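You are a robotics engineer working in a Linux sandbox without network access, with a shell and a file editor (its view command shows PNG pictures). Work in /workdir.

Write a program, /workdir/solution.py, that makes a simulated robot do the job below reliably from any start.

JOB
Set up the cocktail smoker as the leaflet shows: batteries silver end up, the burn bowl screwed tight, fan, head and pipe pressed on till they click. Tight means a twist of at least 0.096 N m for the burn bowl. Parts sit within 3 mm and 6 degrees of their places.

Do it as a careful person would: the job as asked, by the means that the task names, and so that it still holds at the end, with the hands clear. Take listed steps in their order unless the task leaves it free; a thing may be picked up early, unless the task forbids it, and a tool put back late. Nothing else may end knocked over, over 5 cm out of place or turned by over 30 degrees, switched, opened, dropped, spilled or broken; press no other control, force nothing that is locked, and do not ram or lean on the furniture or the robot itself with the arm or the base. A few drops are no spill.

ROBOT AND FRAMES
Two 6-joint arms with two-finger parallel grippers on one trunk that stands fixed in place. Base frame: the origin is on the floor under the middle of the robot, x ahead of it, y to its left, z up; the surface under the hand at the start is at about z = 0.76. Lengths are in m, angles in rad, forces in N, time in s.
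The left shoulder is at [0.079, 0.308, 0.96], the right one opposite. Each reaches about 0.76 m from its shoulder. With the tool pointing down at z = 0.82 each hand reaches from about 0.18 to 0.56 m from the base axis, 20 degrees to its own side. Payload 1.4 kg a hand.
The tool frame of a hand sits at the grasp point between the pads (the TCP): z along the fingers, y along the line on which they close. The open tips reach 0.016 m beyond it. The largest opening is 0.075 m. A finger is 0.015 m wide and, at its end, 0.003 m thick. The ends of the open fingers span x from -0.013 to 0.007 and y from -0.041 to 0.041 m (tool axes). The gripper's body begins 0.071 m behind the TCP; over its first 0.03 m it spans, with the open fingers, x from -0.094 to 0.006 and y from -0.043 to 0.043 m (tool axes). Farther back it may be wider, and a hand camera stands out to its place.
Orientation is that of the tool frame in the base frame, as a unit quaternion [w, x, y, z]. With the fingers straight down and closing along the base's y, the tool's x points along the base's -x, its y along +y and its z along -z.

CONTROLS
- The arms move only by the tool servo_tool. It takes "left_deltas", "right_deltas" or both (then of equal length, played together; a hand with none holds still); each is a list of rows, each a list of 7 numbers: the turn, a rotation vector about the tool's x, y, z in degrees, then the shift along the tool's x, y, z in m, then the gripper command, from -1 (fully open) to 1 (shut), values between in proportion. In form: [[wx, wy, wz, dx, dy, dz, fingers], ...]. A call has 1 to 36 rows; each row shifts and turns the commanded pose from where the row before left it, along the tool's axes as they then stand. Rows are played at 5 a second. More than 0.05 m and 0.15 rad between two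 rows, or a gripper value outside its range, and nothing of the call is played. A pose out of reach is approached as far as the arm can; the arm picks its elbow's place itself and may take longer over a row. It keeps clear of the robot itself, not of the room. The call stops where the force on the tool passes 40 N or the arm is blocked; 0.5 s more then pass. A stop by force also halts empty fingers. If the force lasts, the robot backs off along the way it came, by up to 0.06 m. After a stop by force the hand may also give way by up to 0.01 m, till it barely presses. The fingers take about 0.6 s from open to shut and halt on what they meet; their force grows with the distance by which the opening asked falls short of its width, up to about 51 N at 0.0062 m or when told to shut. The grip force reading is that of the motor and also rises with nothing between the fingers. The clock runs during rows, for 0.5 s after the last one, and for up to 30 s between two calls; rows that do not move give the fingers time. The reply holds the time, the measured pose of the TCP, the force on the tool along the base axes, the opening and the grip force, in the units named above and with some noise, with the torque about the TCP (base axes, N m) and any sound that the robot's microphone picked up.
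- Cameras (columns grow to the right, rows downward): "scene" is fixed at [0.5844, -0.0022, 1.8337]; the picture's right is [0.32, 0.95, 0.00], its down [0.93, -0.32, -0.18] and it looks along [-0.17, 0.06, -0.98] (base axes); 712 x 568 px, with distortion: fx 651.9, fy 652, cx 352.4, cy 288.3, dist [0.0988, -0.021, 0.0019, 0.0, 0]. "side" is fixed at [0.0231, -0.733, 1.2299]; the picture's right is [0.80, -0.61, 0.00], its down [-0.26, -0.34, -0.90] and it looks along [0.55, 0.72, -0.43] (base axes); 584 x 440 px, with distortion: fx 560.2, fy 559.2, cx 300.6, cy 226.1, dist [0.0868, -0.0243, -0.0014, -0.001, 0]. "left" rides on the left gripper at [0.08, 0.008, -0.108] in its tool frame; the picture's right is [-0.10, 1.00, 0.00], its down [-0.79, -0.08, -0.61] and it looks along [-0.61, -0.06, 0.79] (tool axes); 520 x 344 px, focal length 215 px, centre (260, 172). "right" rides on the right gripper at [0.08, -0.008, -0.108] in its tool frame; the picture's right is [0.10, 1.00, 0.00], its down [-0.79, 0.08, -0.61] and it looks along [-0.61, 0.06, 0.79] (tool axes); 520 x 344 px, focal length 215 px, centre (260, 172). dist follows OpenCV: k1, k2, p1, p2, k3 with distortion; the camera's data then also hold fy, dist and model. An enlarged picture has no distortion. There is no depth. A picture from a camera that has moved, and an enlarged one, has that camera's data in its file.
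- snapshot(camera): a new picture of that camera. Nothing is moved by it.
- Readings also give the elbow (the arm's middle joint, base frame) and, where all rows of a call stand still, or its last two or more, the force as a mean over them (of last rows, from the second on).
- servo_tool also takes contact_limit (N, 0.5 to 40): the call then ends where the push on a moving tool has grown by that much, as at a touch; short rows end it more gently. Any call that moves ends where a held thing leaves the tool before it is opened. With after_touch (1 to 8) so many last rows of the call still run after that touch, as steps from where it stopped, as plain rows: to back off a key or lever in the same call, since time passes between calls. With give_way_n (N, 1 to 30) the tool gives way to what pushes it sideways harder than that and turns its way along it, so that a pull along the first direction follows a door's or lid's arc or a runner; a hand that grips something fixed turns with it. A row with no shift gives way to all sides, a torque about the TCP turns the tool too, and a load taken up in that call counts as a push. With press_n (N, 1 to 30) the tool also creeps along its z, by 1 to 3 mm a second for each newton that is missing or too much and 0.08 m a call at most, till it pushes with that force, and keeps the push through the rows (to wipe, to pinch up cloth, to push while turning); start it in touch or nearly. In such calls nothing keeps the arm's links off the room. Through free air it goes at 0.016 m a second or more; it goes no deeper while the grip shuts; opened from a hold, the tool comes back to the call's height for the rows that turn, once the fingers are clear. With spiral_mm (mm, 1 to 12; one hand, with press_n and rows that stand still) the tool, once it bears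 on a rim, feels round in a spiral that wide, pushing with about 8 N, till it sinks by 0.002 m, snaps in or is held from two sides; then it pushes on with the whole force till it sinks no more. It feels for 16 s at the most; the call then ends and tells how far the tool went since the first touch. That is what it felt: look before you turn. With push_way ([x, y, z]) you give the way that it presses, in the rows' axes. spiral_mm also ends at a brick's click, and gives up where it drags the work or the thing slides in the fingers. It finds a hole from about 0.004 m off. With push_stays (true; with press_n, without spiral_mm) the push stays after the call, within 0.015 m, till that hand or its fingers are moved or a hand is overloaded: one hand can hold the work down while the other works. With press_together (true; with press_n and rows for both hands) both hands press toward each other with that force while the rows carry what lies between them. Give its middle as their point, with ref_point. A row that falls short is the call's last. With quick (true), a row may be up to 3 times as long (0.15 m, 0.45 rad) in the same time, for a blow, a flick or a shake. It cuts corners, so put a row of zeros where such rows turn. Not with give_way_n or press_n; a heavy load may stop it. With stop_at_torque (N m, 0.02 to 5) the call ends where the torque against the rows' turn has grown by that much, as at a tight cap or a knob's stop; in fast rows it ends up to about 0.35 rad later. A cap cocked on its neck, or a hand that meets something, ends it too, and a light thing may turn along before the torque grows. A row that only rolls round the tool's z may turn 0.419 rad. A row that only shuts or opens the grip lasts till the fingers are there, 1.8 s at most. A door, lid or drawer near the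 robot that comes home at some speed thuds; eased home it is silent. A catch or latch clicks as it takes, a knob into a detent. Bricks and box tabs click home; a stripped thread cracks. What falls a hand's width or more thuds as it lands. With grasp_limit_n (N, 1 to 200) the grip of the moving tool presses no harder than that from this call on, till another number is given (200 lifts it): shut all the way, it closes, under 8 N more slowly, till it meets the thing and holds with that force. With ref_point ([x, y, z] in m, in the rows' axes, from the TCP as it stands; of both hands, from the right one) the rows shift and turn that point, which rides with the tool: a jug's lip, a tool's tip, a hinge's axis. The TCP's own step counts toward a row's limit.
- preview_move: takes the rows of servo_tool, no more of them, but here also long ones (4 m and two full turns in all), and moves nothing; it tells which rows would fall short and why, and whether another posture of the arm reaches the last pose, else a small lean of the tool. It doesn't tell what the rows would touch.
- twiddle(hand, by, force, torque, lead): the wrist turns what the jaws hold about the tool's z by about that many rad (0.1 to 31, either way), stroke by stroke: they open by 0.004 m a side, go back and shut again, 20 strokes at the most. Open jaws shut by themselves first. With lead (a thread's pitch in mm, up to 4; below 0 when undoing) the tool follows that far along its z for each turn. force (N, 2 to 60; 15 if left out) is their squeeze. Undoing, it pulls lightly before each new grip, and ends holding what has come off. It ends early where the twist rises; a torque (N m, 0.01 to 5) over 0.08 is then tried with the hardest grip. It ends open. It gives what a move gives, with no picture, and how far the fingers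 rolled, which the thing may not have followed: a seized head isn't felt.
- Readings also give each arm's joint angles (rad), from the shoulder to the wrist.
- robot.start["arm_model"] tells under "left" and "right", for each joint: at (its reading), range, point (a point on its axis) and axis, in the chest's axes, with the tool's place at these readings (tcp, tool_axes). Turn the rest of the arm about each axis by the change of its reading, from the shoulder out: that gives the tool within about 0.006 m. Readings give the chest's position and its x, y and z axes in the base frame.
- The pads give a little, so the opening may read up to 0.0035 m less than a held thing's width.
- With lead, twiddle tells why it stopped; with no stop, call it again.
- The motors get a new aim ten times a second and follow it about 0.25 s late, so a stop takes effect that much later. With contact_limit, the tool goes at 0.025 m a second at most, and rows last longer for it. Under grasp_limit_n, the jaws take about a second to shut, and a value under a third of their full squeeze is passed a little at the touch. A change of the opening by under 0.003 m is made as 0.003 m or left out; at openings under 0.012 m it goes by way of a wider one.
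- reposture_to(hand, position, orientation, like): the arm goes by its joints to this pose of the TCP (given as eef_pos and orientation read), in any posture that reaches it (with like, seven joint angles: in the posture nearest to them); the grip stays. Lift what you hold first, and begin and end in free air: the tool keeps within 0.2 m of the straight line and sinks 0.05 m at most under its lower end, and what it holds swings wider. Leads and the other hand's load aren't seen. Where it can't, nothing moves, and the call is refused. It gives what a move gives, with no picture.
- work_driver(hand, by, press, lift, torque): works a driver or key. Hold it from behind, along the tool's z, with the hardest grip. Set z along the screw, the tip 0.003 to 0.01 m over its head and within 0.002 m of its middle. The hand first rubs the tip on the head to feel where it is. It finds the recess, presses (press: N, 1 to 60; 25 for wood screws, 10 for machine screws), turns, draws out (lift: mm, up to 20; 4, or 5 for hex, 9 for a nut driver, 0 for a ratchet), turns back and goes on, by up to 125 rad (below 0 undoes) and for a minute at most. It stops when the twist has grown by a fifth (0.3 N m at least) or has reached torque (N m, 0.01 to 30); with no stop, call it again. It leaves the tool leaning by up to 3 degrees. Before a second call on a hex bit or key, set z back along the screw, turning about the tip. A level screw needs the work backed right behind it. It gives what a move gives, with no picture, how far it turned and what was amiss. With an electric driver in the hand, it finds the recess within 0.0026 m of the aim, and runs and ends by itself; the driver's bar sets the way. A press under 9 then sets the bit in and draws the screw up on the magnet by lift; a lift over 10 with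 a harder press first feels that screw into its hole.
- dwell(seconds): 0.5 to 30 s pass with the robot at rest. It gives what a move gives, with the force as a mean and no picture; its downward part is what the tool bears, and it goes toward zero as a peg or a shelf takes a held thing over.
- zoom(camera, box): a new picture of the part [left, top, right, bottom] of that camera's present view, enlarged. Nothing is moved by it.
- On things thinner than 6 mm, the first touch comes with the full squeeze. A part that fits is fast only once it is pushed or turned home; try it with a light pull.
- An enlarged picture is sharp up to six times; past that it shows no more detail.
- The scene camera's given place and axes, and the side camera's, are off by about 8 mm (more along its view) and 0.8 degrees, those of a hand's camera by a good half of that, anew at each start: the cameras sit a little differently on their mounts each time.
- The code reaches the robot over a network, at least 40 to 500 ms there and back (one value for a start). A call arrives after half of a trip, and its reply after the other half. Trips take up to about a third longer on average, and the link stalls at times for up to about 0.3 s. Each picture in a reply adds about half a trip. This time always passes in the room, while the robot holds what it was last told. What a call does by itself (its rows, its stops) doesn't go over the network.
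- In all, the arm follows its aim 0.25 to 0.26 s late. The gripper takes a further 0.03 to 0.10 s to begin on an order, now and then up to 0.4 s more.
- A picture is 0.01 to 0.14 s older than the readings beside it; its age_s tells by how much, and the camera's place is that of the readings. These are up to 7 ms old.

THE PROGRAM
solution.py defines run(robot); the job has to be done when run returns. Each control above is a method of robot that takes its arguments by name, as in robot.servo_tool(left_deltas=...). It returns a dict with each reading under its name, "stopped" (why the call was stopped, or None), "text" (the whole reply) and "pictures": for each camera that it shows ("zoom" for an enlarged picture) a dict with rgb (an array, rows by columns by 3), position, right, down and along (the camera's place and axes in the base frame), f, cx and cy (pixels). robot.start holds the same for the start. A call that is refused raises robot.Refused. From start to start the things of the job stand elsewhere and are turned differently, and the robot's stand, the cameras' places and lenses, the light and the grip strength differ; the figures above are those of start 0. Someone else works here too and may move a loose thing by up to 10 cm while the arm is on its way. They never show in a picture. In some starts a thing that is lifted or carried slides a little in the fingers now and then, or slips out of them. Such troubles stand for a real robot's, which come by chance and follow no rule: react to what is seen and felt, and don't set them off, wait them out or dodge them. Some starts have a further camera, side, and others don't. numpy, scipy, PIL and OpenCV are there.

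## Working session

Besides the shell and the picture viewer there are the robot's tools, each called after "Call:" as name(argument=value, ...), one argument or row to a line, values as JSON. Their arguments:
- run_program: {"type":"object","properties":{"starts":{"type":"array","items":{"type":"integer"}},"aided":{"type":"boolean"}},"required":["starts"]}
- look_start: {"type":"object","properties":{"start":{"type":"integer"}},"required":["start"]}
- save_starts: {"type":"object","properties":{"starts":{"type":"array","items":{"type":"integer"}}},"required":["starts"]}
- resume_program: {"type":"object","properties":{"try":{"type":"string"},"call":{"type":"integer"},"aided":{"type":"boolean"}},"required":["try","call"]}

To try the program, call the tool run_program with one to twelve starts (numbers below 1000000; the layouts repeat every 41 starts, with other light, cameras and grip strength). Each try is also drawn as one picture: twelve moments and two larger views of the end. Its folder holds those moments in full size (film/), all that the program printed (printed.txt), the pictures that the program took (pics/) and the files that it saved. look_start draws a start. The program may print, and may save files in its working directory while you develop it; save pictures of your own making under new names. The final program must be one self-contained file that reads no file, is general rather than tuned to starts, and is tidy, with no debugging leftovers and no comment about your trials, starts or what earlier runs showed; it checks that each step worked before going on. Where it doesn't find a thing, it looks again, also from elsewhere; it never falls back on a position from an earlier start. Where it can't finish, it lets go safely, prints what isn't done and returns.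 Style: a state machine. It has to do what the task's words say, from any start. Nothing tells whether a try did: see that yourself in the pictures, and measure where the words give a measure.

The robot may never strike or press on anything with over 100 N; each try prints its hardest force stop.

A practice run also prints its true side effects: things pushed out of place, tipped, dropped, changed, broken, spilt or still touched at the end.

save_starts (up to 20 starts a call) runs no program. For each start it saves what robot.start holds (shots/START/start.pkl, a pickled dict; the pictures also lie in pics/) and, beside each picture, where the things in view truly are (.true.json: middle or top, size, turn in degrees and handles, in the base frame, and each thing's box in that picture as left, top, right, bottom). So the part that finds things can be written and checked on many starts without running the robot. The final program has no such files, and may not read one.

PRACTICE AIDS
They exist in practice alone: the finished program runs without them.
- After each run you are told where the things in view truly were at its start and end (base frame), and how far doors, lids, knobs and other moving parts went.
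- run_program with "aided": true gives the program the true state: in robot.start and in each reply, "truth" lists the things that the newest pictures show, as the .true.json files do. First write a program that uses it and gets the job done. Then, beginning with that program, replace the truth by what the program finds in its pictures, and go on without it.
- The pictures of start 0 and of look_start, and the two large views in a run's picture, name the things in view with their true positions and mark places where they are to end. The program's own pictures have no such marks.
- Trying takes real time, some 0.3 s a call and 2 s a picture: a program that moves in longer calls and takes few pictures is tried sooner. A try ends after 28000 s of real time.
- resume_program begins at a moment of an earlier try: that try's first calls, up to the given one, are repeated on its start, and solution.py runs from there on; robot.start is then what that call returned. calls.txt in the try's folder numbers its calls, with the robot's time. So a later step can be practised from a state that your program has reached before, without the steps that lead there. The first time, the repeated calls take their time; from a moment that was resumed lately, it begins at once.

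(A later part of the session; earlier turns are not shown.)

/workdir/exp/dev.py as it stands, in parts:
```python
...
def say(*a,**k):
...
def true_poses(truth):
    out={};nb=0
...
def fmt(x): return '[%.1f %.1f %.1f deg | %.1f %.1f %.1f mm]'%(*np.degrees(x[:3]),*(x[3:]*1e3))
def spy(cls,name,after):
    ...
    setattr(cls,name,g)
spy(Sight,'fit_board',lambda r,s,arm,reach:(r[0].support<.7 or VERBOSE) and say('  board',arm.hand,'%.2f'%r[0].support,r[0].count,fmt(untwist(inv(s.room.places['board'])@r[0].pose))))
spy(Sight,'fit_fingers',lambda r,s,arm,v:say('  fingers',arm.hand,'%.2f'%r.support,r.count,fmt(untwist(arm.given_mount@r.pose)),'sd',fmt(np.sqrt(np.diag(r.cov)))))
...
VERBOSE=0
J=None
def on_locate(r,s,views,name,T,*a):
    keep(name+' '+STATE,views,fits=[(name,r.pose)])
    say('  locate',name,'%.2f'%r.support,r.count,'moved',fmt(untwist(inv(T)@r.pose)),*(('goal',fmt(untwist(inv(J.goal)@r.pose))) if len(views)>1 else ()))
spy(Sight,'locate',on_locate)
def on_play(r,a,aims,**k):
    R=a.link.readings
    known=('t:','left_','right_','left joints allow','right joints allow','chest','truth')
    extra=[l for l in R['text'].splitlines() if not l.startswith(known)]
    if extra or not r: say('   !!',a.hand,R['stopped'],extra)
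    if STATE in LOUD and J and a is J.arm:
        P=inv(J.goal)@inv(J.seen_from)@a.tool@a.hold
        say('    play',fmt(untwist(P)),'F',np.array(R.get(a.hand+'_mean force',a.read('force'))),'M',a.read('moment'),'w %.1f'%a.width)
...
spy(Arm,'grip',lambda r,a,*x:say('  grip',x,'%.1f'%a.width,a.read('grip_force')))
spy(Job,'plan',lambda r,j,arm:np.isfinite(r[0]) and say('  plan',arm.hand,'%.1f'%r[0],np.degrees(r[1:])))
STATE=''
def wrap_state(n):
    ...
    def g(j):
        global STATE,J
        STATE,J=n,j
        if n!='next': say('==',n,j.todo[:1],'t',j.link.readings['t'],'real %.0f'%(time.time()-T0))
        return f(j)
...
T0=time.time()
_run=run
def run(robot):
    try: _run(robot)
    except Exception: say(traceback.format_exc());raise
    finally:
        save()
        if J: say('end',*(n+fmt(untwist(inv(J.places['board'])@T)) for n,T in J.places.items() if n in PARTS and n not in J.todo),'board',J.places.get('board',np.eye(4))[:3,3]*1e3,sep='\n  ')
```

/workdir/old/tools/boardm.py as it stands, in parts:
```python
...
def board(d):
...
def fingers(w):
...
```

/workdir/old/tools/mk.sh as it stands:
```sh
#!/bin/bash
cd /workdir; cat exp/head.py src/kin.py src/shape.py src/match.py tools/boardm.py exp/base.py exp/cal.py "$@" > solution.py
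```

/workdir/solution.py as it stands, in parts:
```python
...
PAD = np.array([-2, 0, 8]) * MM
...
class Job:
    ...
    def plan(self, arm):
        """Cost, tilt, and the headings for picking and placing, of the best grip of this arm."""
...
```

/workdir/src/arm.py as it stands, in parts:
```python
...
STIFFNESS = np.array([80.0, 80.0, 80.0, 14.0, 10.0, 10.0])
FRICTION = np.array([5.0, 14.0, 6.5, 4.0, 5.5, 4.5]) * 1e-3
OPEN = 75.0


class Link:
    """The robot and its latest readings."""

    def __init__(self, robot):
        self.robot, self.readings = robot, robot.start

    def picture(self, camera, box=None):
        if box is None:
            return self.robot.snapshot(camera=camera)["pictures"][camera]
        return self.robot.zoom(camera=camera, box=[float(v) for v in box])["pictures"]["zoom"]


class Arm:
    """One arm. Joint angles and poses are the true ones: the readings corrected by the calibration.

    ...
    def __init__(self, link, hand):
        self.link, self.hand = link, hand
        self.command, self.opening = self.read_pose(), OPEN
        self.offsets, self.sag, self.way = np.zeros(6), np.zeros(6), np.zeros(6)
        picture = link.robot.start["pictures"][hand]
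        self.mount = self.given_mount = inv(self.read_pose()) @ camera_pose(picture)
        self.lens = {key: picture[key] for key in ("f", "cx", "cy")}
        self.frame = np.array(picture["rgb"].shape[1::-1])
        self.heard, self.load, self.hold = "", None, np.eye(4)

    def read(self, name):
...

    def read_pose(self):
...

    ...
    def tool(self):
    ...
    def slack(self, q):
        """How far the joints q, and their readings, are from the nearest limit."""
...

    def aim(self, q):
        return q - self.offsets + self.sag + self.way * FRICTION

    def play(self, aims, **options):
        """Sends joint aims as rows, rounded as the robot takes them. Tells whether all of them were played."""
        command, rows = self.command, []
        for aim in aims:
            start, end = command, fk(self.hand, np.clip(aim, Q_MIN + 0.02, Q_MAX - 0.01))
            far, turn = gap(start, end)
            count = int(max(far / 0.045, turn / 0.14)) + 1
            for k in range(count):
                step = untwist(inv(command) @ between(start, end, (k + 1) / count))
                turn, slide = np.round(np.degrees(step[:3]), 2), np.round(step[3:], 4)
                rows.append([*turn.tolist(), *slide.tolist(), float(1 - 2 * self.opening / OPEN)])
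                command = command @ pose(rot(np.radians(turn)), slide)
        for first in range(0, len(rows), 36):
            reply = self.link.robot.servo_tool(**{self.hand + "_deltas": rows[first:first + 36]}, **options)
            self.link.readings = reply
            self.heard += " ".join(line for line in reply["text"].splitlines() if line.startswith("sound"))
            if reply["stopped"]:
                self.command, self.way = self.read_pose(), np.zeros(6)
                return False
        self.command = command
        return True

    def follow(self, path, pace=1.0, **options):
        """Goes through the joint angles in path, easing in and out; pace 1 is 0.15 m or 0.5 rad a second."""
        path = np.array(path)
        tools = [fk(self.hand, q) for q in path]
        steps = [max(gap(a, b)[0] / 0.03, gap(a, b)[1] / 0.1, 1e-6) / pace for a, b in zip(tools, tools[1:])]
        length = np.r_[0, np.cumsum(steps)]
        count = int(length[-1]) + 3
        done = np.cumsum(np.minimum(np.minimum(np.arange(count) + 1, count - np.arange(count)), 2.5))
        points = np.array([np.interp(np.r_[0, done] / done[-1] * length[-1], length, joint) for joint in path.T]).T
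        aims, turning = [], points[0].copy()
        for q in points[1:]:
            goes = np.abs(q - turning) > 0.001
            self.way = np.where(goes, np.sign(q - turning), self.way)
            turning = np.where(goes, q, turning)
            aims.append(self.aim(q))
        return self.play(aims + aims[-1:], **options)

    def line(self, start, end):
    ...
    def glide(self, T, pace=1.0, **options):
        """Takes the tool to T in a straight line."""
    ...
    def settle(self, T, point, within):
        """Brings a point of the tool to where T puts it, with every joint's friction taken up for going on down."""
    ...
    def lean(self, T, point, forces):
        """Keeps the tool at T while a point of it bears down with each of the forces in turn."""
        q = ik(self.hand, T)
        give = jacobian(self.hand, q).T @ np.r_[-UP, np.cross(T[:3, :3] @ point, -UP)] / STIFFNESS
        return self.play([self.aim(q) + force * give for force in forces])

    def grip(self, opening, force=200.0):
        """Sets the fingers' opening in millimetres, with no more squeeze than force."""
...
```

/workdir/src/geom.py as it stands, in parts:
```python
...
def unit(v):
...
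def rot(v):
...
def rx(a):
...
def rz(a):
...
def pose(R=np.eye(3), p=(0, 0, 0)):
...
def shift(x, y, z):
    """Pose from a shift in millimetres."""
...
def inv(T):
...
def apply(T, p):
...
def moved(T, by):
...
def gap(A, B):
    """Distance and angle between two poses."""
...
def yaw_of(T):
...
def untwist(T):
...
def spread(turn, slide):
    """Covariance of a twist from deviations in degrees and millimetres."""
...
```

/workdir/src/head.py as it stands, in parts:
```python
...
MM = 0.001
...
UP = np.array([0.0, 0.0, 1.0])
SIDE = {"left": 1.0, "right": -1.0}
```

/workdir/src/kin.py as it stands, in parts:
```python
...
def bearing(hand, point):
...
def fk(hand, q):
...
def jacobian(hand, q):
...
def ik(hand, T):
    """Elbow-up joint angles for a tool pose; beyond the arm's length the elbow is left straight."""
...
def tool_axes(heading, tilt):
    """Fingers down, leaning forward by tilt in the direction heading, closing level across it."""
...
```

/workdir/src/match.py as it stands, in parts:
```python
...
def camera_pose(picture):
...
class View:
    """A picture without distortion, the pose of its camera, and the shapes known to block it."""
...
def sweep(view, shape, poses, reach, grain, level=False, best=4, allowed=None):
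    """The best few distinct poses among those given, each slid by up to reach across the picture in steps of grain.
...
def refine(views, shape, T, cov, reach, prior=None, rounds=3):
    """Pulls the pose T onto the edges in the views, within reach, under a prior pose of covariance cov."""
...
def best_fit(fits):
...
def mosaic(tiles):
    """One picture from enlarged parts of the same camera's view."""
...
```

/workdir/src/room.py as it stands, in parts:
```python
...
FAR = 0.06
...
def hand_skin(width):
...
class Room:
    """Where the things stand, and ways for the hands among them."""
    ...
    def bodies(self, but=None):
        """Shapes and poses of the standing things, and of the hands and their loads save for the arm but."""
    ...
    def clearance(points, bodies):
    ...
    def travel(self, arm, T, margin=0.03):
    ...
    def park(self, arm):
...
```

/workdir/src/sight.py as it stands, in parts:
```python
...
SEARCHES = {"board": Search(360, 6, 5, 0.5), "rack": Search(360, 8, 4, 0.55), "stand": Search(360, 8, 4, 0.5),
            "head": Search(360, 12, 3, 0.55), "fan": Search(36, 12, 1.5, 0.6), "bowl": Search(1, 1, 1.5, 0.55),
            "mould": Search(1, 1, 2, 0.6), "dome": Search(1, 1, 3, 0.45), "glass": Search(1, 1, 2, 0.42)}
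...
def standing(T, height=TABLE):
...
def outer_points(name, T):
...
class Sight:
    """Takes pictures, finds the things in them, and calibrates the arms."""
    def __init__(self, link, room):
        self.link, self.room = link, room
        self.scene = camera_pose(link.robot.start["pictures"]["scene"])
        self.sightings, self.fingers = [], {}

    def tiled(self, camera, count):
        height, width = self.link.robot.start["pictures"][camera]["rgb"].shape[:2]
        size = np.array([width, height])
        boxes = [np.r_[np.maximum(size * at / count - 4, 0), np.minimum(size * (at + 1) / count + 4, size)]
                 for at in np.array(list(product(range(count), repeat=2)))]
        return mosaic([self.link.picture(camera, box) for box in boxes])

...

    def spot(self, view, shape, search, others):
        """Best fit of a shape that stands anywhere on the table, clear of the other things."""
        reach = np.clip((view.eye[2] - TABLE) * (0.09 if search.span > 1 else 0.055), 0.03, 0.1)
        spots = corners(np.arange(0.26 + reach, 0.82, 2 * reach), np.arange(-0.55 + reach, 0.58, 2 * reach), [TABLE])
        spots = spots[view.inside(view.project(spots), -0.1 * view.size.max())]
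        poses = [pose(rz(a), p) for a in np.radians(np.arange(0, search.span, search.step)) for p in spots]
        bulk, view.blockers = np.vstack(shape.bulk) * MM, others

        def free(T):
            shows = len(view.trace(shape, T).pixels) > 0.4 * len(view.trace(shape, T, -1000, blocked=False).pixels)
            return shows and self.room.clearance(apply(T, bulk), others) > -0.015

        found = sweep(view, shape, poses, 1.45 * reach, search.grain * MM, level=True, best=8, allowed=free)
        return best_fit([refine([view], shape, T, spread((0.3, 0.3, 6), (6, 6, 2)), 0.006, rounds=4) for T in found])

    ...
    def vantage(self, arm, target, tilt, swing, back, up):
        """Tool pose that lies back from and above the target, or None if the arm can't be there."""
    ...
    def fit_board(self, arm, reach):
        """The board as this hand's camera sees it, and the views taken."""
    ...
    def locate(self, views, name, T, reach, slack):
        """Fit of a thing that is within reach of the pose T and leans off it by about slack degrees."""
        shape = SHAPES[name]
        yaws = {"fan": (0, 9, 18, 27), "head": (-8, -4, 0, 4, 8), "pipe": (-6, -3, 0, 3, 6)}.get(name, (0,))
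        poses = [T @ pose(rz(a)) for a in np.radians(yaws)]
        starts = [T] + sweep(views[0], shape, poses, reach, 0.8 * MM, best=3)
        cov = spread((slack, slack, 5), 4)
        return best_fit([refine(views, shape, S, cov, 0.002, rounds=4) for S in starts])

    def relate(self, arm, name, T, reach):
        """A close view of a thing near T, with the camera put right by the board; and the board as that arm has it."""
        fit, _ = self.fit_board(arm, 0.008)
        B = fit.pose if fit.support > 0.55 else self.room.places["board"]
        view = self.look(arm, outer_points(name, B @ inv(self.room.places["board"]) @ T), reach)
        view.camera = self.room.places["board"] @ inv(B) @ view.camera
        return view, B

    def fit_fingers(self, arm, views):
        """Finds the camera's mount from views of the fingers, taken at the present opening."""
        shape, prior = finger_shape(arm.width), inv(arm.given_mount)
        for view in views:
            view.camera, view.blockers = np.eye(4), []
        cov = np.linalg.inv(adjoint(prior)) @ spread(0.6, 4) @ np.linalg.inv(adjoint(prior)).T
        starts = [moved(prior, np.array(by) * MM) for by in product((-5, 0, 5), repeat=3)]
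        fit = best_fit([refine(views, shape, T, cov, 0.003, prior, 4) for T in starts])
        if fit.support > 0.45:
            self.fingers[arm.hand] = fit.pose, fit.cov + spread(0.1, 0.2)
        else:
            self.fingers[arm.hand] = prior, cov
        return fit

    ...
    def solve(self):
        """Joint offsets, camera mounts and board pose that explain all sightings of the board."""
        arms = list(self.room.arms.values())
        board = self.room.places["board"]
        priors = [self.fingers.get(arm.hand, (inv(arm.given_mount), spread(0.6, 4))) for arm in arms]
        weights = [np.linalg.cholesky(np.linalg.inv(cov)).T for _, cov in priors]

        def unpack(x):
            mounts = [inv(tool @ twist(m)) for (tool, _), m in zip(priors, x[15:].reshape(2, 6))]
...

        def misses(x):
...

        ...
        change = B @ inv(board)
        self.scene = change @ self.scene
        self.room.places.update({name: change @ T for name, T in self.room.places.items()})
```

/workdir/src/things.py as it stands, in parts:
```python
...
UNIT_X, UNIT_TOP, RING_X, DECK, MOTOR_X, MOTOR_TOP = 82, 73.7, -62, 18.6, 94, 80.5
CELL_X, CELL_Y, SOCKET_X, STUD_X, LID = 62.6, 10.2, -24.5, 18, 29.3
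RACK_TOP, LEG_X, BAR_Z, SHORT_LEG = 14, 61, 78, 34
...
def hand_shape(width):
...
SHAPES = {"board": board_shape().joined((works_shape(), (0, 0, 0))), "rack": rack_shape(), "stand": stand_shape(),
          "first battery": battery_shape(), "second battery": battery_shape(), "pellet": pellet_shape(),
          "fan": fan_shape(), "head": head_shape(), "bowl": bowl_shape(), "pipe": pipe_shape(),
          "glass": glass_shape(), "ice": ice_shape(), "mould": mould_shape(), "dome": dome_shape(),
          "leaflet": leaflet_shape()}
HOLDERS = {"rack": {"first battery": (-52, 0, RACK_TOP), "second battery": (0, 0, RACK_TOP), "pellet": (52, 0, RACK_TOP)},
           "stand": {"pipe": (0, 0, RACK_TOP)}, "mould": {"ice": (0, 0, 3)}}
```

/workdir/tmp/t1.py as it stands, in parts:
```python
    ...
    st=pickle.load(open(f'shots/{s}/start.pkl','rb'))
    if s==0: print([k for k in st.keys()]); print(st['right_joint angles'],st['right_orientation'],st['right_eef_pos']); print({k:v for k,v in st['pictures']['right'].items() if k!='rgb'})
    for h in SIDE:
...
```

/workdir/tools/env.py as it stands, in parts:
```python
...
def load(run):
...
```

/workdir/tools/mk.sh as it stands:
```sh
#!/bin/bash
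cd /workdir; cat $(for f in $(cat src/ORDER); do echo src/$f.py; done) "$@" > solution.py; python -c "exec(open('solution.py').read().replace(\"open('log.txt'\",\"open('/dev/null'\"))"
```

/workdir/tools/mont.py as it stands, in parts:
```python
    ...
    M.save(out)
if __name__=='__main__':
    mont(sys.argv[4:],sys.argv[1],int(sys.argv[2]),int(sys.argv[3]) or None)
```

View /workdir/tmp/a.png

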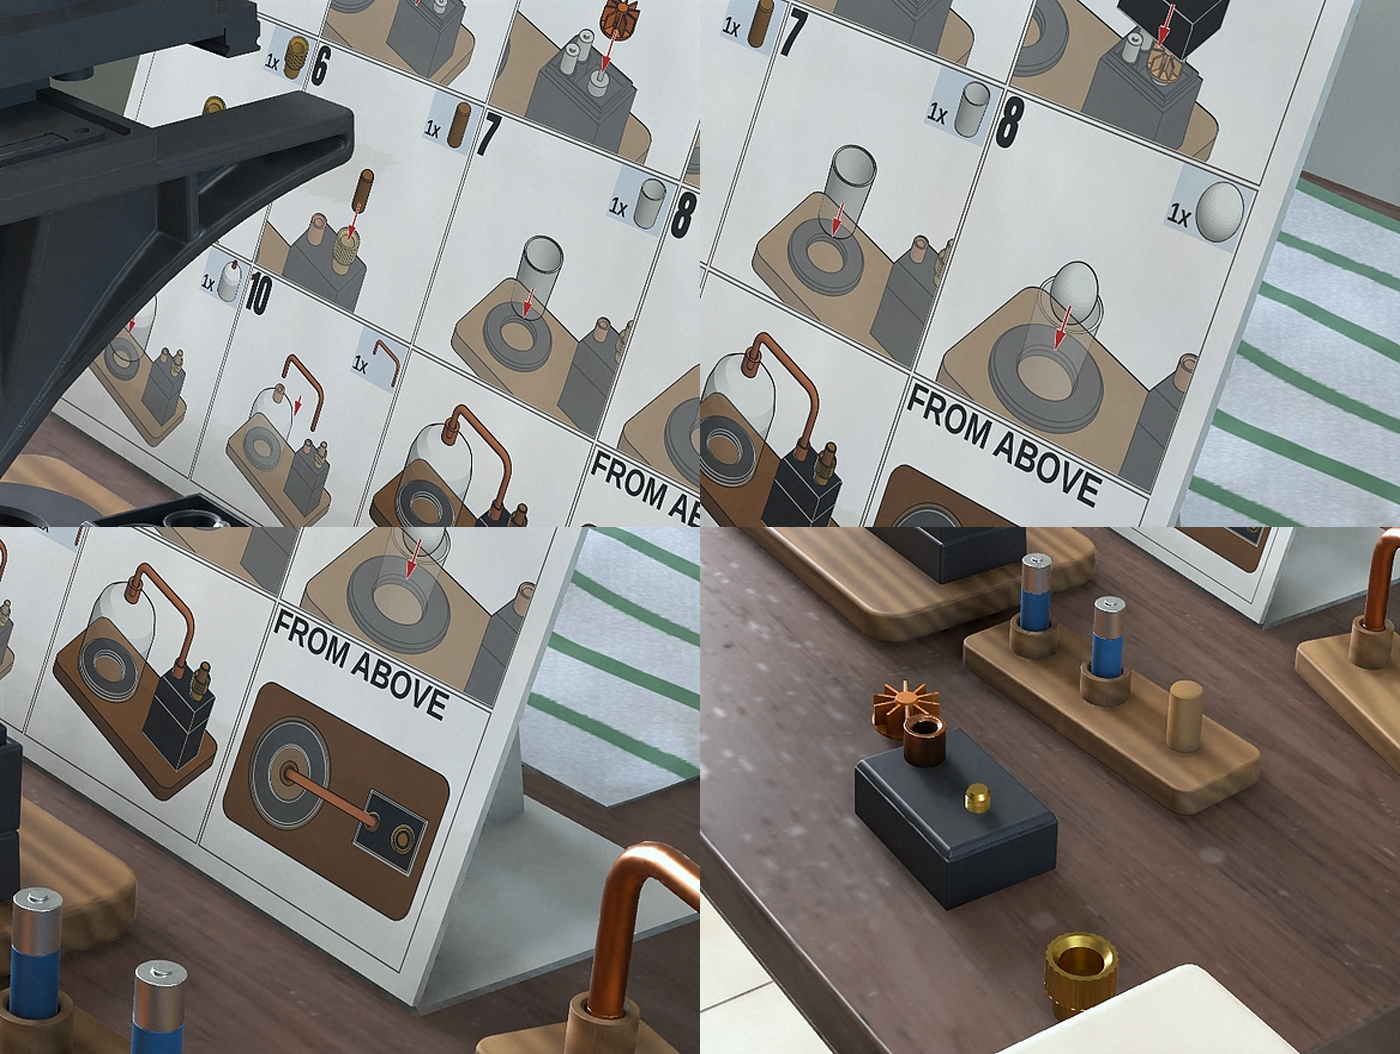

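```bash
cd /workdir && cp -r src old/src_014 && python - <<'E'
import re
def sub(f,a,b,n=1):
    s=open(f).read();assert s.count(a)>=1,(f,a);open(f,'w').write(s.replace(a,b) if n==0 else s.replace(a,b,n))
f='src/arm.py'
sub(f,'''class Link:
    """The robot and its latest readings."""

    def __init__(self, robot):
        self.robot, self.readings = robot, robot.start

    def picture(self, camera, box=None):
        if box is None:
            return self.robot.snapshot(camera=camera)["pictures"][camera]
        return self.robot.zoom(camera=camera, box=[float(v) for v in box])["pictures"]["zoom"]


class Arm:
''','''class Slipped(Exception):
    """A held part has left the fingers."""


class Link:
    """The robot and its latest readings."""

    def __init__(self, robot):
        self.robot, self.readings = robot, robot.start


class Eye:
    """One of the robot's cameras."""

    def __init__(self, link, name):
        self.link, self.name = link, name
        picture = link.robot.start["pictures"][name]
        self.mount, self.frame = camera_pose(picture), np.array(picture["rgb"].shape[1::-1])
        self.f, self.centre = picture["f"], np.array([picture["cx"], picture["cy"]])

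    @property
    def camera(self):
        return self.mount

    def picture(self, box=None):
        if box is None:
            return self.link.robot.snapshot(camera=self.name)["pictures"][self.name]
        return self.link.robot.zoom(camera=self.name, box=[float(v) for v in box])["pictures"]["zoom"]


class Arm(Eye):
''')
sub(f,'''        self.link, self.hand = link, hand
        self.command, self.opening = self.read_pose(), OPEN
        self.offsets, self.sag, self.way = np.zeros(6), np.zeros(6), np.zeros(6)
        picture = link.robot.start["pictures"][hand]
        self.mount = self.given_mount = inv(self.read_pose()) @ camera_pose(picture)
        self.lens = {key: picture[key] for key in ("f", "cx", "cy")}
        self.frame = np.array(picture["rgb"].shape[1::-1])
        self.heard, self.load, self.hold = "", None, np.eye(4)
''','''        super().__init__(link, hand)
        self.hand = hand
        self.command, self.opening = self.read_pose(), OPEN
        self.offsets, self.sag, self.way = np.zeros(6), np.zeros(6), np.zeros(6)
        self.mount = self.given_mount = inv(self.read_pose()) @ self.mount
        self.heard, self.load, self.hold = "", None, np.eye(4)
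''')
sub(f,'''    def aim(self, q):
        return q - self.offsets + self.sag + self.way * FRICTION
''','''    def aim(self, q, force=0.0, point=np.zeros(3)):
        """The aim at which the joints rest at q while a point of the tool bears down with force."""
        aim = q - self.offsets + self.sag + self.way * FRICTION
        if force:
            lever = fk(self.hand, q)[:3, :3] @ point
            aim = aim + force * jacobian(self.hand, q).T @ np.r_[-UP, np.cross(lever, -UP)] / STIFFNESS
        return aim
''')
sub(f,'''            self.heard += " ".join(line for line in reply["text"].splitlines() if line.startswith("sound"))
            if reply["stopped"]:
                self.command, self.way = self.read_pose(), np.zeros(6)
                return False
        self.command = command
        return True

    def follow(self, path, pace=1.0, **options):
''','''            self.heard += " ".join(line for line in reply["text"].splitlines() if line.startswith("heard"))
            if reply["stopped"]:
                self.command, self.way = self.read_pose(), np.zeros(6)
                if self.load and "left the tool" in reply["stopped"]:
                    raise Slipped
                return False
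        self.command = command
        return True

    def follow(self, path, pace=1.0, force=0.0, **options):
''')
sub(f,'aims.append(self.aim(q))','aims.append(self.aim(q, force, PAD))')
sub(f,'''        q = ik(self.hand, T)
        give = jacobian(self.hand, q).T @ np.r_[-UP, np.cross(T[:3, :3] @ point, -UP)] / STIFFNESS
        return self.play([self.aim(q) + force * give for force in forces])
''','''        return self.play([self.aim(ik(self.hand, T), force, point) for force in forces])
''')
sub(f,'OPEN = 75.0\n','OPEN = 75.0\nPAD = np.array([-2, 0, 8]) * MM\n')
f='src/sight.py'
sub(f,'self.scene = camera_pose(link.robot.start["pictures"]["scene"])','self.scene = Eye(link, "scene")')
s=open(f).read()
a=s.index('    def tiled(');b=s.index('    def spot(')
s=s[:a]+'''    def overview(self):
        """The scene camera's whole view, put together from enlarged parts."""
        size = self.scene.frame
        boxes = [np.r_[np.maximum(size * at / 3 - 4, 0), np.minimum(size * (at + 1) / 3 + 4, size)]
                 for at in np.array(list(product(range(3), repeat=2)))]
        return View(mosaic([self.scene.picture(box) for box in boxes]), self.scene.camera)

    def look(self, eye, points=None, margin=0.0):
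        """A view from a camera, enlarged on the points if there are any."""
        box = None
        if points is not None:
            c = apply(inv(eye.camera), points)
            depth = np.maximum(c[:, 2:], 0.03)
            pixels, pad = eye.centre + eye.f * c[:, :2] / depth, eye.f * margin / depth.min()
            low, high = np.clip([pixels.min(0) - pad, pixels.max(0) + pad], 0, eye.frame)
            half = eye.frame / 2 * np.clip(((high - low) / eye.frame).max(), 1 / 6, 1)
            middle = np.clip((low + high) / 2, half, eye.frame - half)
            box = np.r_[middle - half, middle + half]
        view = View(eye.picture(box), eye.camera)
        view.blockers = list(self.room.bodies().values())
        return view

'''+s[b:]
a=s.index('    def relate(');b=s.index('    def fit_fingers(')
s=s[:a]+'''    def true_up(self, eye):
        """The change that puts this camera right by what it sees of the board, or None if it sees too little."""
        known, B = self.trued.get(eye.name), self.room.places["board"]
        if known is None or max(gap(known[0], eye.camera)) > 0.0005:
            if eye is self.scene:
                view = self.look(eye, outer_points("board", B), 0.01)
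                starts = sweep(view, SHAPES["board"], [B], 0.015, MM, level=True, best=2)
                fit = best_fit([refine([view], SHAPES["board"], T, spread((0.1, 0.1, 2), 5), 0.004) for T in starts])
            else:
                fit, _ = self.fit_board(eye, 0.008)
            sound = fit.support > 0.5 and np.sqrt(np.diag(fit.cov)[3:]).max() < MM
            self.trued[eye.name] = eye.camera, B @ inv(fit.pose) if sound else None
        return self.trued[eye.name][1]

    def views_of(self, name, T, reach):
        """Close views of a thing near the pose T on the board, from each camera that can be put right by the board."""
        views = []
        for eye in (*self.room.arms.values(), self.scene):
            change = self.true_up(eye)
            if change is not None:
                views.append(self.look(eye, outer_points(name, inv(change) @ T), reach))
                views[-1].camera = change @ eye.camera
        return views

'''+s[b:]
s=s.replace('self.sightings, self.fingers = [], {}','self.sightings, self.fingers, self.trued = [], {}, {}')
s=s.replace('self.scene = change @ self.scene','self.scene.mount = change @ self.scene.mount')
s=s.replace('''        starts = [T] + sweep(views[0], shape, poses, reach, 0.8 * MM, best=3)
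''','''        starts = [T] + [S for view in views[:2] for S in sweep(view, shape, poses, reach, 0.8 * MM, best=2)]
''').replace('"fan": (0, 9, 18, 27)','"fan": (-9, 0, 9, 18)')
open(f,'w').write(s)
E
cat > src/job.py <<'E'


# ---------------------------------------------------------------- grips

@dataclass(frozen=True)
class Part:
    """How a part is held and where it goes; lengths in millimetres, forces in newtons."""
    base: str           # what it goes on
    seat: tuple         # where its foot ends, in the axes of the base
    sink: float         # how far it goes down once it has met the base
    width: float        # between the pads
    tips: float         # height of the fingertips over its foot
    push: float = 0     # the most that it is pressed with
    clicks: bool = False
    keyed: bool = False
    axis: float = 0     # where it is gripped along its x
    squeeze: float = 35
    over: float = 15    # how high over the entry it is carried in


PARTS = {
    "first battery": Part("board", (CELL_X, CELL_Y, 43.7), 32.7, 14.2, 36, push=28),
    "second battery": Part("board", (CELL_X, -CELL_Y, 43.7), 32.7, 14.2, 36, push=28),
    "fan": Part("board", (MOTOR_X, 0, 82), 9.5, 32, 2, push=28, clicks=True, squeeze=45),
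    "head": Part("board", (UNIT_X, 0, UNIT_TOP), 6, 18, 31.5, push=32, clicks=True, keyed=True, axis=SOCKET_X, squeeze=60),
    "bowl": Part("head", (STUD_X, 0, LID), 9, 26.9, 12),
    "pellet": Part("bowl", (0, 0, 12), 14, 15.1, 18, push=4, squeeze=20),
    "glass": Part("board", (RING_X, 0, DECK), 6.5, 58, 42, push=4, squeeze=20),
    "ice": Part("glass", (0, 0, 41), 3, 40, 11, squeeze=15, over=30),
    "dome": Part("board", (RING_X, 0, DECK), 6.5, 24, 113.5, push=4, squeeze=40, over=75),
    "pipe": Part("head", (SOCKET_X - LEG_X, 0, 33), 12, 9.9, 0, push=32, clicks=True, keyed=True, squeeze=60),
}
Plan = namedtuple("Plan", "cost arm pick put", defaults=(np.inf, None, None, None))
Relay = namedtuple("Relay", "arm meeting grip")


def side_grip(part, heading, tilt):
    """Tool pose, in the part's axes, with a pad on each side of its upright axis."""
    R = tool_axes(heading, tilt)
    return pose(R, np.array([part.axis, 0, part.tips + 8 * np.cos(tilt) + 8.5 * np.sin(tilt)]) * MM - R @ PAD)


def bar_grip(along, lean, heading):
    """Tool pose, in the pipe's axes, across its bar and leaning about it."""
    R = rx(lean) @ tool_axes(heading, 0)
    return pose(R, np.array([along, 0, BAR_Z]) * MM - R @ PAD)


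def backed(T, by):
    """The tool pose drawn back upward, the pads staying in their planes."""
    return moved(T, by * unit(UP - T[2, 1] * T[:3, 1]))


def strain(arm, T, lift=0.0, gauge=None):
    """How ill a tool pose suits the arm, given that it has to come down to it from lift above."""
    q = ik(arm.hand, T)
    if arm.slack(q) < 0.08 or arm.slack(ik(arm.hand, moved(T, lift * UP))) < 0.08:
        return np.inf
    cost = 12 * max(0.5 - arm.slack(q), 0) + 12 * max(0.3 - arm.slack(ik(arm.hand, moved(T, lift * UP))), 0)
    cost += 0.3 * q[5] ** 2 + 2 * (q[4] - np.pi / 2) ** 2
    if gauge:
        room = min(gauge(backed(T, by)) for by in (0, 0.015))
        cost += max(0.008 - room, 0) / 0.003 + 20 * (room < 0.001)
    return cost


class Planner:
    """Chooses the arm and the grip that take a part from where it is to its goal."""

    def __init__(self, room, name, goal):
        self.room, self.name, self.part, self.goal = room, name, PARTS[name], goal

    def picking(self, arm, grips):
        gauge = self.room.gauge(arm, min(self.part.width + 14, OPEN))
        return np.array([strain(arm, self.room.places[self.name] @ G, 0.05, gauge) for G in grips])

    def placing(self, arm, grips):
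        gauge = self.room.gauge(arm, self.part.width + 5, [self.name, *["glass"] * (self.name == "ice")])
        return np.array([strain(arm, self.goal @ G, (self.part.sink + self.part.over) * MM, gauge) for G in grips])

    def direct(self):
        best = Plan()
        for arm, tilt in product(self.room.arms.values(), np.radians(np.arange(0, 66, 5))):
            if 5 * tilt < best.cost:
                grips = [side_grip(self.part, heading, tilt) for heading in np.radians(np.arange(0, 360, 10))]
                picks, puts = self.picking(arm, grips), self.placing(arm, grips)
                i, j = [(picks + puts).argmin()] * 2 if self.part.keyed else (picks.argmin(), puts.argmin())
                if picks[i] + puts[j] + 5 * tilt < best.cost:
                    best = Plan(picks[i] + puts[j] + 5 * tilt, arm, self.room.places[self.name] @ grips[i], self.goal @ grips[j])
        return best

    def relayed(self):
        """The pipe has to be turned half round, so one hand passes it to the other."""
        leans = np.radians(np.arange(-100, 101, 5))
        specs = list(product((-20, 20), leans, (0, np.pi)))
        grips, tilts = [bar_grip(*spec) for spec in specs], np.array([abs(spec[1]) for spec in specs])
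        meetings = [pose(rz(yaw), [x, 0, z]) for x, z, yaw in product((0.3, 0.35), (0.88, 0.92), np.radians(np.arange(0, 360, 15)))]
        best = Plan(), None
        for giver, taker in (self.room.arms.values(), list(self.room.arms.values())[::-1]):
            picks, puts = self.picking(giver, grips) + tilts, self.placing(taker, grips) + 5 * tilts
            firsts, seconds = ([k for k in np.argsort(costs)[:10] if costs[k] < 20] for costs in (picks, puts))
            gives, takes = ({k: np.array([strain(arm, P @ grips[k]) for P in meetings]) for k in ks}
                            for arm, ks in ((giver, firsts), (taker, seconds)))
            for i, j in product(firsts, seconds):
                room = self.room.clearance(apply(grips[j], hand_skin(28)), [(hand_shape(28), grips[i])])
                costs = picks[i] + puts[j] + gives[i] + takes[j] + max(0.015 - room, 0) / 0.002 + 20 * (room < 0.005)
                if costs.min() < best[0].cost:
                    best = (Plan(costs.min(), giver, self.room.places[self.name] @ grips[i], self.goal @ grips[j]),
                            Relay(taker, meetings[costs.argmin()], grips[j]))
        return best


# ---------------------------------------------------------------- the job

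class State(Enum):
    SURVEY = auto()
    CALIBRATE = auto()
    NEXT = auto()
    FIND = auto()
    APPROACH = auto()
    GRASP = auto()
    HAND_OVER = auto()
    CARRY = auto()
    ALIGN = auto()
    INSERT = auto()
    PRESS = auto()
    SCREW = auto()
    RELEASE = auto()
    CHECK = auto()
    GIVE_UP = auto()
    DONE = auto()


class Job:
    def __init__(self, robot):
        self.link = Link(robot)
        self.arms = {hand: Arm(self.link, hand) for hand in SIDE}
        self.room = Room(self.arms)
        self.sight = Sight(self.link, self.room)
        self.places = self.room.places
        self.todo = list(PARTS)
        self.riders = {rider for riders in HOLDERS.values() for rider in riders}
        self.arm = self.arms["right"]

    def run(self, state=State.SURVEY):
        while state is not State.DONE:
            try:
                state = getattr(self, state.name.lower())()
            except Slipped:
                state = State.GIVE_UP

    @property
    def name(self):
        return self.todo[0]

    @property
    def part(self):
        return PARTS[self.name]

    @property
    def other(self):
        return next(arm for arm in self.arms.values() if arm is not self.arm)

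    @property
    def goal(self):
        return self.places[self.part.base] @ shift(*self.part.seat)

    @property
    def held(self):
        return self.arm.tool @ self.arm.hold

    def survey(self):
        for arm in self.arms.values():
            self.room.park(arm)
        self.sight.survey(self.sight.overview(), list(SEARCHES), self.riders)
        return State.CALIBRATE

    def calibrate(self):
        for arm in self.arms.values():
            self.sight.calibrate(arm)
            self.room.park(arm)
        return State.NEXT

    def next(self):
        return State.APPROACH if self.todo else State.DONE

    def sighted(self, arm, T, reach, slack):
        """Where this hand's camera has the part that is near T, or None."""
        view = self.sight.look(arm, outer_points(self.name, T), reach)
        fit = self.sight.locate([view], self.name, T, reach, slack)
        return fit.pose if fit.support > 0.45 else None

    def approach(self):
        name, part, planner = self.name, self.part, Planner(self.room, self.name, self.goal)
        plan, self.relay = planner.relayed() if name == "pipe" else (planner.direct(), None)
        if plan.arm is None:
            return State.GIVE_UP
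        self.arm, self.pick, self.put = arm, _, _ = plan[1:]
        if self.room.gauge(arm, OPEN, [other for other in self.places])(self.pick) < FAR:
            self.room.park(self.other)
        arm.opening = min(part.width + 18, OPEN)
        above = 0.022 if name == "pipe" else SHAPES[name].box[1][2] - part.tips * MM + 0.012
        for reach, extra in ((0.02, 0.025), (0.005, 0)):
            T = backed(self.pick, above + extra)
            self.room.travel(arm, T) if extra else arm.glide(T, 0.5)
            seen = self.sighted(arm, self.places[name], reach, 0.7)
            if seen is None:
                return State.FIND
            was, now = self.places[name], standing(seen, seen[2, 3])
            self.pick = now @ inv(was) @ self.pick if part.keyed else moved(self.pick, now[:3, 3] - was[:3, 3])
            self.places[name] = now
        return State.GRASP

    def close_on(self, arm, T, P):
        """Brings the open fingers to the tool pose T and shuts them on the part at P. Tells whether they hold it."""
        arm.glide(backed(T, 0.004), 0.3)
        arm.settle(backed(T, 0.004), PAD, 1.5 * MM)
        arm.glide(T, 0.1)
        arm.hold = inv(arm.tool) @ P
        arm.grip(0, self.part.squeeze)
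        return -4.5 < arm.width - self.part.width < 2

    def grasp(self):
        arm = self.arm
        if not self.close_on(arm, self.pick, self.places[self.name]):
            return State.GIVE_UP
        arm.load = self.name
        self.riders.discard(self.name)
        del self.places[self.name]
        arm.glide(moved(arm.tool, 0.025 * UP), 0.25)
        return State.HAND_OVER if self.relay else State.CARRY

    def hand_over(self):
        giver, (taker, P, G) = self.arm, self.relay
        self.room.park(taker)
        self.room.travel(giver, P @ inv(giver.hold))
        taker.opening, P = self.part.width + 18, self.held
        for reach, back in ((0.02, 0.06), (0.006, 0.025)):
            self.room.travel(taker, backed(P @ G, back), 0.015)
            P = self.sighted(taker, P, reach, 3)
            if P is None:
                return State.GIVE_UP
        if not self.close_on(taker, P @ G, P):
            return State.GIVE_UP
        giver.load, taker.load = None, self.name
        giver.grip(self.part.width + 18)
        giver.glide(backed(giver.tool, 0.05), 0.3)
        self.arm, self.relay = taker, None
        return State.CARRY

    def tool_for(self, P):
        """Tool pose that puts the held part at P; a round part may be turned in any way."""
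        if not self.part.keyed:
            R = self.put[:3, :3] @ self.arm.hold[:3, :3]
            P = pose(rot(np.cross(R[:, 2], P[:3, 2])) @ R, P[:3, 3])
        return P @ inv(self.arm.hold)

    def watch(self):
        """Puts the free hand where its camera sees the part's place from the side."""
        arm, target = self.other, self.goal[:3, 3] + 0.02 * UP
        for swing, back in product((25, 10, 0), (0.19, 0.24)):
            T = self.sight.vantage(arm, target, 25, -swing * SIDE[arm.hand], back, 0.085)
            if T is not None:
                arm.opening = OPEN
                return gap(arm.tool, T)[0] < 0.04 or self.room.travel(arm, T)

    def carry(self):
        self.watch()
        self.room.travel(self.arm, self.tool_for(self.goal @ shift(0, 0, self.part.sink + self.part.over)))
        return State.ALIGN

    def measure(self, T, reach, slack):
        return self.sight.locate(self.sight.views_of(self.name, T, reach), self.name, T, reach, slack)

    def align(self):
        arm, entry = self.arm, self.goal @ shift(0, 0, self.part.sink + 3)
        for turn in range(5):
            fit = self.measure(self.held, 0.004 if turn else 0.01, 2)
            if fit.support < 0.4:
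                return State.GIVE_UP
            arm.hold = inv(arm.tool) @ fit.pose
            T = self.tool_for(entry)
            if turn and np.linalg.norm((fit.pose - entry)[:2, 3]) < (0.6 + 0.2 * turn) * MM and gap(arm.tool, T)[1] < 0.025:
                break
            if gap(arm.tool, T)[0] > 0.005:
                arm.glide(T, 0.3)
            arm.settle(T, arm.hold[:3, 3], 0.8 * MM)
        return State.INSERT

    def insert(self):
        arm, part = self.arm, self.part
        T = self.tool_for(self.goal)
        arm.heard = ""
        arm.glide(moved(T, max(part.sink - 5, 0) * MM * UP), 0.06)
        if part.sink > 5:
            arm.glide(T, 0.12)
        return State.SCREW if self.name == "bowl" else State.PRESS if part.push else State.RELEASE

    def press(self):
        arm, part = self.arm, self.part
        T, force = self.tool_for(self.goal), 0

        def level():
            return moved(T, (arm.tool[2, 3] - T[2, 3]) * UP)

        while force < part.push:
            arm.lean(level(), PAD, force + np.array([1, 2, 3, 4, 4, 4]))
            force += 4
            if "snap" in arm.heard if part.clicks else force > 4 and arm.tool[2, 3] - T[2, 3] < -0.1 * force * MM:
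                break
        arm.lean(level(), PAD, np.linspace(force, 0, force // 4 + 2))
        arm.glide(moved(level(), 0.002 * UP), 0.1)
        return State.RELEASE

    def screw(self):
        return State.GIVE_UP

    def release(self):
        arm, part = self.arm, self.part
        self.places[self.name], arm.load = self.goal, None
        arm.grip(part.width + (4 if self.name == "ice" else 8))
        above = 0.022 if self.name == "pipe" else SHAPES[self.name].box[1][2] - part.tips * MM + 0.012
        arm.glide(backed(arm.tool, above), 0.25)
        return State.CHECK

    def check(self):
        self.arm.grip(OPEN)
        fit = self.measure(self.places[self.name], 0.008, 2)
        self.todo.pop(0)
        return State.NEXT

    def find(self):
        return State.GIVE_UP

    def give_up(self):
        print("Not done:", ", ".join(self.todo))
        return State.DONE


def run(robot):
    Job(robot).run()
E
python - <<'E'
s=open('/workdir/exp/dev.py').read()
s=s.replace("spy(Sight,'fit_board',lambda r,s,arm,reach:(r[0].support<.7 or VERBOSE) and say('  board',arm.hand,'%.2f'%r[0].support,r[0].count,fmt(untwist(inv(s.room.places['board'])@r[0].pose))))",
"spy(Sight,'fit_board',lambda r,s,arm,reach:(r[0].support<.6 or VERBOSE) and say('  board',arm.hand,'%.2f'%r[0].support,r[0].count,fmt(untwist(inv(s.room.places['board'])@r[0].pose)),'sd',np.sqrt(np.diag(r[0].cov)[3:])*1e3))")
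s=s.replace("P=inv(J.goal)@inv(J.seen_from)@a.tool@a.hold","P=inv(J.goal)@a.tool@a.hold")
s=s.replace("spy(Job,'plan',lambda r,j,arm:np.isfinite(r[0]) and say('  plan',arm.hand,'%.1f'%r[0],np.degrees(r[1:])))",
"""def ht(T): return '(%.0f %.0f)'%(np.degrees(np.arctan2(T[1,2],T[0,2])),np.degrees(np.arccos(-T[2,2])))
def on_plan(p,*a): say('  plan',p.arm and (p.arm.hand,'%.1f'%p.cost,ht(p.pick),ht(p.put)))
spy(Planner,'direct',on_plan);spy(Planner,'relayed',lambda r,*a:(on_plan(r[0]),r[1] and say('  relay',r[1].meeting[:3,3],np.degrees(yaw_of(r[1].meeting)),r[1].grip[:3,3]*1e3)))""")
s=s.replace("if len(views)>1 else ()))","if len(views)>1 else ()),len(views))")
s=s.replace("        if n!='next': say(","        if n in CKPT: checkpoint(j,n)\n        if n!='next': say(")
s=s.replace("'real %.0f'%(time.time()-T0))","'real %.0f'%(time.time()-T0),'call',j.link.robot.calls)")
s=s.replace('''def run(robot):
    try: _run(robot)
''','''CKPT=('approach','screw','press','carry','hand_over','find','recover','finish')
RESUME=None
class Proxy:
    def __init__(s,robot): s.robot,s.start,s.calls,s.Refused=robot,robot.start,0,robot.Refused
    def __getattr__(s,n):
        def f(**k):
            s.calls+=1
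            return getattr(s.robot,n)(**k)
        return f
def plain(x,j):
    if isinstance(x,Arm): return ('@arm',x.hand)
    if isinstance(x,tuple) and hasattr(x,'_fields'): return ('@nt',type(x).__name__,[plain(v,j) for v in x])
    return x
def unplain(x,j):
    if isinstance(x,tuple) and len(x) and isinstance(x[0],str):
        if x[0]=='@arm': return j.arms[x[1]]
        if x[0]=='@nt': return globals()[x[1]](*[unplain(v,j) for v in x[2]])
    return x
def checkpoint(j,n):
    start={k:v for k,v in j.link.robot.start.items() if k!='pictures'}
    start['pictures']={c:{k:(v.shape if k=='rgb' else v) for k,v in p.items()} for c,p in j.link.robot.start['pictures'].items()}
    pickle.dump(dict(state=n,calls=j.link.robot.calls,start=start,readings={k:v for k,v in j.link.readings.items() if k!='pictures'},
      arms={h:{k:v for k,v in a.__dict__.items() if k!='link'} for h,a in j.arms.items()},places=j.places,scene=j.sight.scene.mount,
      job={k:plain(v,j) for k,v in j.__dict__.items() if k not in('link','arms','room','sight','places')}),open('ck_%d.pkl'%j.link.robot.calls,'wb'))
def resumed(robot):
    import base64,zlib
    c=pickle.loads(zlib.decompress(base64.b64decode(RESUME)))
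    for p in c['start']['pictures'].values(): p['rgb']=np.zeros(p['rgb'],np.uint8)
    robot.start,robot.calls=c['start'],c['calls']
    j=Job(robot);j.link.readings=c['readings']
    for h,a in j.arms.items(): a.__dict__.update(c['arms'][h])
    j.places.update(c['places']);j.sight.scene.mount=c['scene']
    j.__dict__.update({k:unplain(v,j) for k,v in c['job'].items()})
    return j,State[c['state'].upper()]
def main(robot):
    if RESUME:
        j,state=resumed(robot);j.run(state)
    else: _run(robot)
def run(robot):
    try: main(Proxy(robot))
''')
open('/workdir/exp/dev.py','w').write(s)
E
cat > tools/ck.sh <<'E'
#!/bin/bash
# tools/ck.sh RUN CALL [extra files]: dev build that resumes from a checkpoint
cd /workdir; r=$1; c=$2; shift 2
python -c "
import base64,zlib
print('RESUME=%r'%base64.b64encode(zlib.compress(open('runs/$r/ck_$c.pkl','rb').read())).decode())" > tmp/ck.py
tools/mk.sh exp/dev.py tmp/ck.py "$@"
E
chmod +x tools/ck.sh; tools/mk.sh exp/dev.py
cat > tmp/t6.py <<'E'
exec(open('/workdir/tools/env.py').read())
class Rb:
    def __init__(s,k): s.start=pickle.load(open(f'/workdir/shots/{k}/start.pkl','rb'))
def ht(T): return '(%.0f %.0f)'%(np.degrees(np.arctan2(T[1,2],T[0,2])),np.degrees(np.arccos(-T[2,2])))
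def mkjob(k):
    j=Job(Rb(k));t=[]
    for c in ('scene','side','left','right'):
        f=f'/workdir/shots/{k}/pics/000_{c}.true.json'
        if os.path.exists(f):
            x=json.load(open(f));x=x if isinstance(x,list) else x['things']
            for n,T in true_poses(x).items(): j.places.setdefault(n,T)
    j.places['leaflet']=j.places['board']
    for a in j.arms.values():
        spot=np.array([0.18,0.44*SIDE[a.hand],1.08]);T=pose(tool_axes(bearing(a.hand,spot),.3),spot)
        put(j,a,T)
    return j
def put(j,a,T):
    x,y,z,w=Rotation.from_matrix(T[:3,:3]).as_quat();j.link.readings[a.hand+'_orientation']=[w,x,y,z];j.link.readings[a.hand+'_eef_pos']=T[:3,3]
if __name__=='__main__':
  for k in range(12):
    j=mkjob(k);out=[];t0=time.time()
    while j.todo:
        if j.name in j.places:
            p=Planner(j.room,j.name,j.goal)
            pl,rel=p.relayed() if j.name=='pipe' else (p.direct(),None)
            out.append(j.name[:4]+(' %s %.0f %s%s'%(pl.arm.hand[0],pl.cost,ht(pl.pick),ht(pl.put)) if pl.arm else ' NONE'))
            if rel: out.append('%s %.0f %s %s'%(rel.meeting[:3,3],np.degrees(yaw_of(rel.meeting)),rel.grip[:3,3]*1e3,(inv(j.places['pipe'])@pl.pick)[:3,3]*1e3))
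        j.places[j.name]=j.goal;j.todo.pop(0)
    print(k,'%.0fs'%(time.time()-t0),' | '.join(out))
E
python tmp/t6.py
```

```text
0 14s firs r 4 (20 25)(36 25) | seco r 5 (0 25)(16 25) | fan r 3 (2 20)(56 20) | head r 4 (14 25)(16 25) | bowl r 2 (-15 20)(26 20) | pell r 4 (0 25)(26 25) | glas l 2 (-3 20)(-24 20) | ice l 3 (-3 20)(-24 20) | dome l 3 (5 35)(-24 35) | pipe NONE
1 12s firs r 4 (11 25)(37 25) | seco r 5 (-9 25)(17 25) | fan r 3 (31 20)(17 20) | head r 4 (-2 25)(27 25) | bowl r 2 (2 25)(27 25) | pell r 4 (-9 25)(27 25) | glas l 2 (-29 20)(-23 20) | ice l 3 (-12 20)(-23 20) | dome l 4 (0 40)(-23 40) | pipe NONE
2 16s firs r 5 (16 30)(45 30) | seco r 5 (16 30)(25 30) | fan l 4 (-37 25)(-55 25) | head r 5 (49 30)(25 30) | bowl r 3 (11 25)(35 25) | pell r 4 (16 30)(35 30) | glas l 1 (0 10)(-15 10) | ice l 1 (29 10)(-15 10) | dome l 2 (10 20)(-15 20) | pipe l 26 (-2 80)(5 60) | [0.3  0.   0.88] -30 [-18.    -6.93  82.  ] [18.    7.88 79.39]
3 13s firs r 4 (10 20)(35 20) | seco r 5 (10 25)(15 25) | fan r 3 (19 15)(15 15) | head r 4 (17 20)(15 20) | bowl r 2 (-18 20)(25 20) | pell r 3 (10 20)(25 20) | glas l 2 (-18 20)(-25 20) | ice l 3 (-8 20)(-25 20) | dome l 3 (2 35)(-25 35) | pipe r 38 (11 50)(-5 40) | [0.3  0.   0.88] -150 [18.   -5.14 84.13] [22.    6.13 83.14]
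4 16s firs r 5 (23 30)(41 30) | seco r 5 (23 25)(21 25) | fan r 4 (41 25)(61 25) | head r 5 (23 30)(21 30) | bowl r 2 (2 25)(31 25) | pell r 4 (3 25)(31 25) | glas l 1 (2 10)(-19 10) | ice l 2 (22 15)(-19 15) | dome l 2 (24 25)(-19 25) | pipe NONE
5 14s firs r 4 (11 20)(34 20) | seco r 5 (-9 25)(14 25) | fan r 3 (-5 15)(54 15) | head r 4 (13 20)(24 20) | bowl r 2 (-23 15)(24 15) | pell r 3 (-9 20)(24 20) | glas l 2 (-42 15)(-26 15) | ice l 2 (10 15)(-26 15) | dome l 3 (-2 30)(-26 30) | pipe NONE
6 15s firs r 4 (6 25)(38 25) | seco r 5 (6 25)(18 25) | fan r 3 (10 20)(58 20) | head r 4 (22 25)(18 25) | bowl r 2 (-11 20)(28 20) | pell r 4 (-14 25)(28 25) | glas l 2 (-34 15)(-22 15) | ice l 2 (-6 15)(-22 15) | dome l 3 (-3 30)(-22 30) | pipe r 9 (11 40)(-2 30) | [0.3  0.   0.88] -150 [18.   -4.   84.93] [-18.     5.14  84.13]
7 16s firs r 5 (29 35)(46 35) | seco r 5 (9 30)(26 30) | fan l 3 (-53 20)(-54 20) | head r 5 (23 35)(26 35) | bowl r 3 (3 30)(36 30) | pell r 4 (9 30)(36 30) | glas l 1 (12 10)(-14 10) | ice l 2 (18 10)(-14 10) | dome l 2 (-4 20)(-14 20) | pipe r 9 (20 40)(6 25) | [0.3  0.   0.88] -150 [18.   -3.38 85.25] [-18.     5.14  84.13]
8 15s firs r 5 (9 30)(44 30) | seco r 5 (9 30)(24 30) | fan l 4 (-62 25)(-56 25) | head r 4 (15 30)(24 30) | bowl r 2 (0 25)(34 25) | pell r 4 (9 30)(34 30) | glas l 1 (5 10)(-16 10) | ice l 2 (-7 10)(-16 10) | dome l 3 (8 35)(-16 35) | pipe r 17 (-20 75)(4 25) | [0.3  0.   0.88] -150 [18.   -3.38 85.25] [-18.     7.73  80.07]
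9 14s firs r 5 (0 30)(41 30) | seco r 5 (-0 25)(21 25) | fan r 4 (30 25)(61 25) | head r 4 (16 30)(41 30) | bowl r 2 (6 25)(31 25) | pell r 4 (-0 25)(31 25) | glas l 2 (-13 15)(-19 15) | ice l 1 (0 15)(-19 15) | dome l 3 (7 30)(-19 30) | pipe r 9 (12 40)(1 30) | [0.3  0.   0.88] -150 [18.   -4.   84.93] [-18.     5.14  84.13]
10 14s firs r 5 (16 35)(45 35) | seco r 5 (16 30)(25 30) | fan l 4 (-49 25)(-55 25) | head r 5 (-5 30)(35 30) | bowl r 3 (4 30)(35 30) | pell r 4 (-4 30)(35 30) | glas l 1 (1 10)(-15 10) | ice l 1 (5 10)(-15 10) | dome l 2 (8 25)(-15 25) | pipe r 9 (1 35)(5 25) | [0.3  0.   0.88] -150 [18.   -3.38 85.25] [-18.     4.59  84.55]
11 14s firs r 4 (5 20)(36 20) | seco r 5 (5 25)(16 25) | fan r 3 (39 15)(16 15) | head r 4 (23 20)(16 20) | bowl r 2 (-10 20)(26 20) | pell r 3 (5 20)(26 20) | glas l 2 (-15 15)(-24 15) | ice l 3 (-10 20)(-24 20) | dome l 3 (1 30)(-24 30) | pipe r 13 (-13 15)(-4 35) | [0.3  0.   0.88] -150 [18.   -4.59 84.55] [-18.     2.07  85.73]
```

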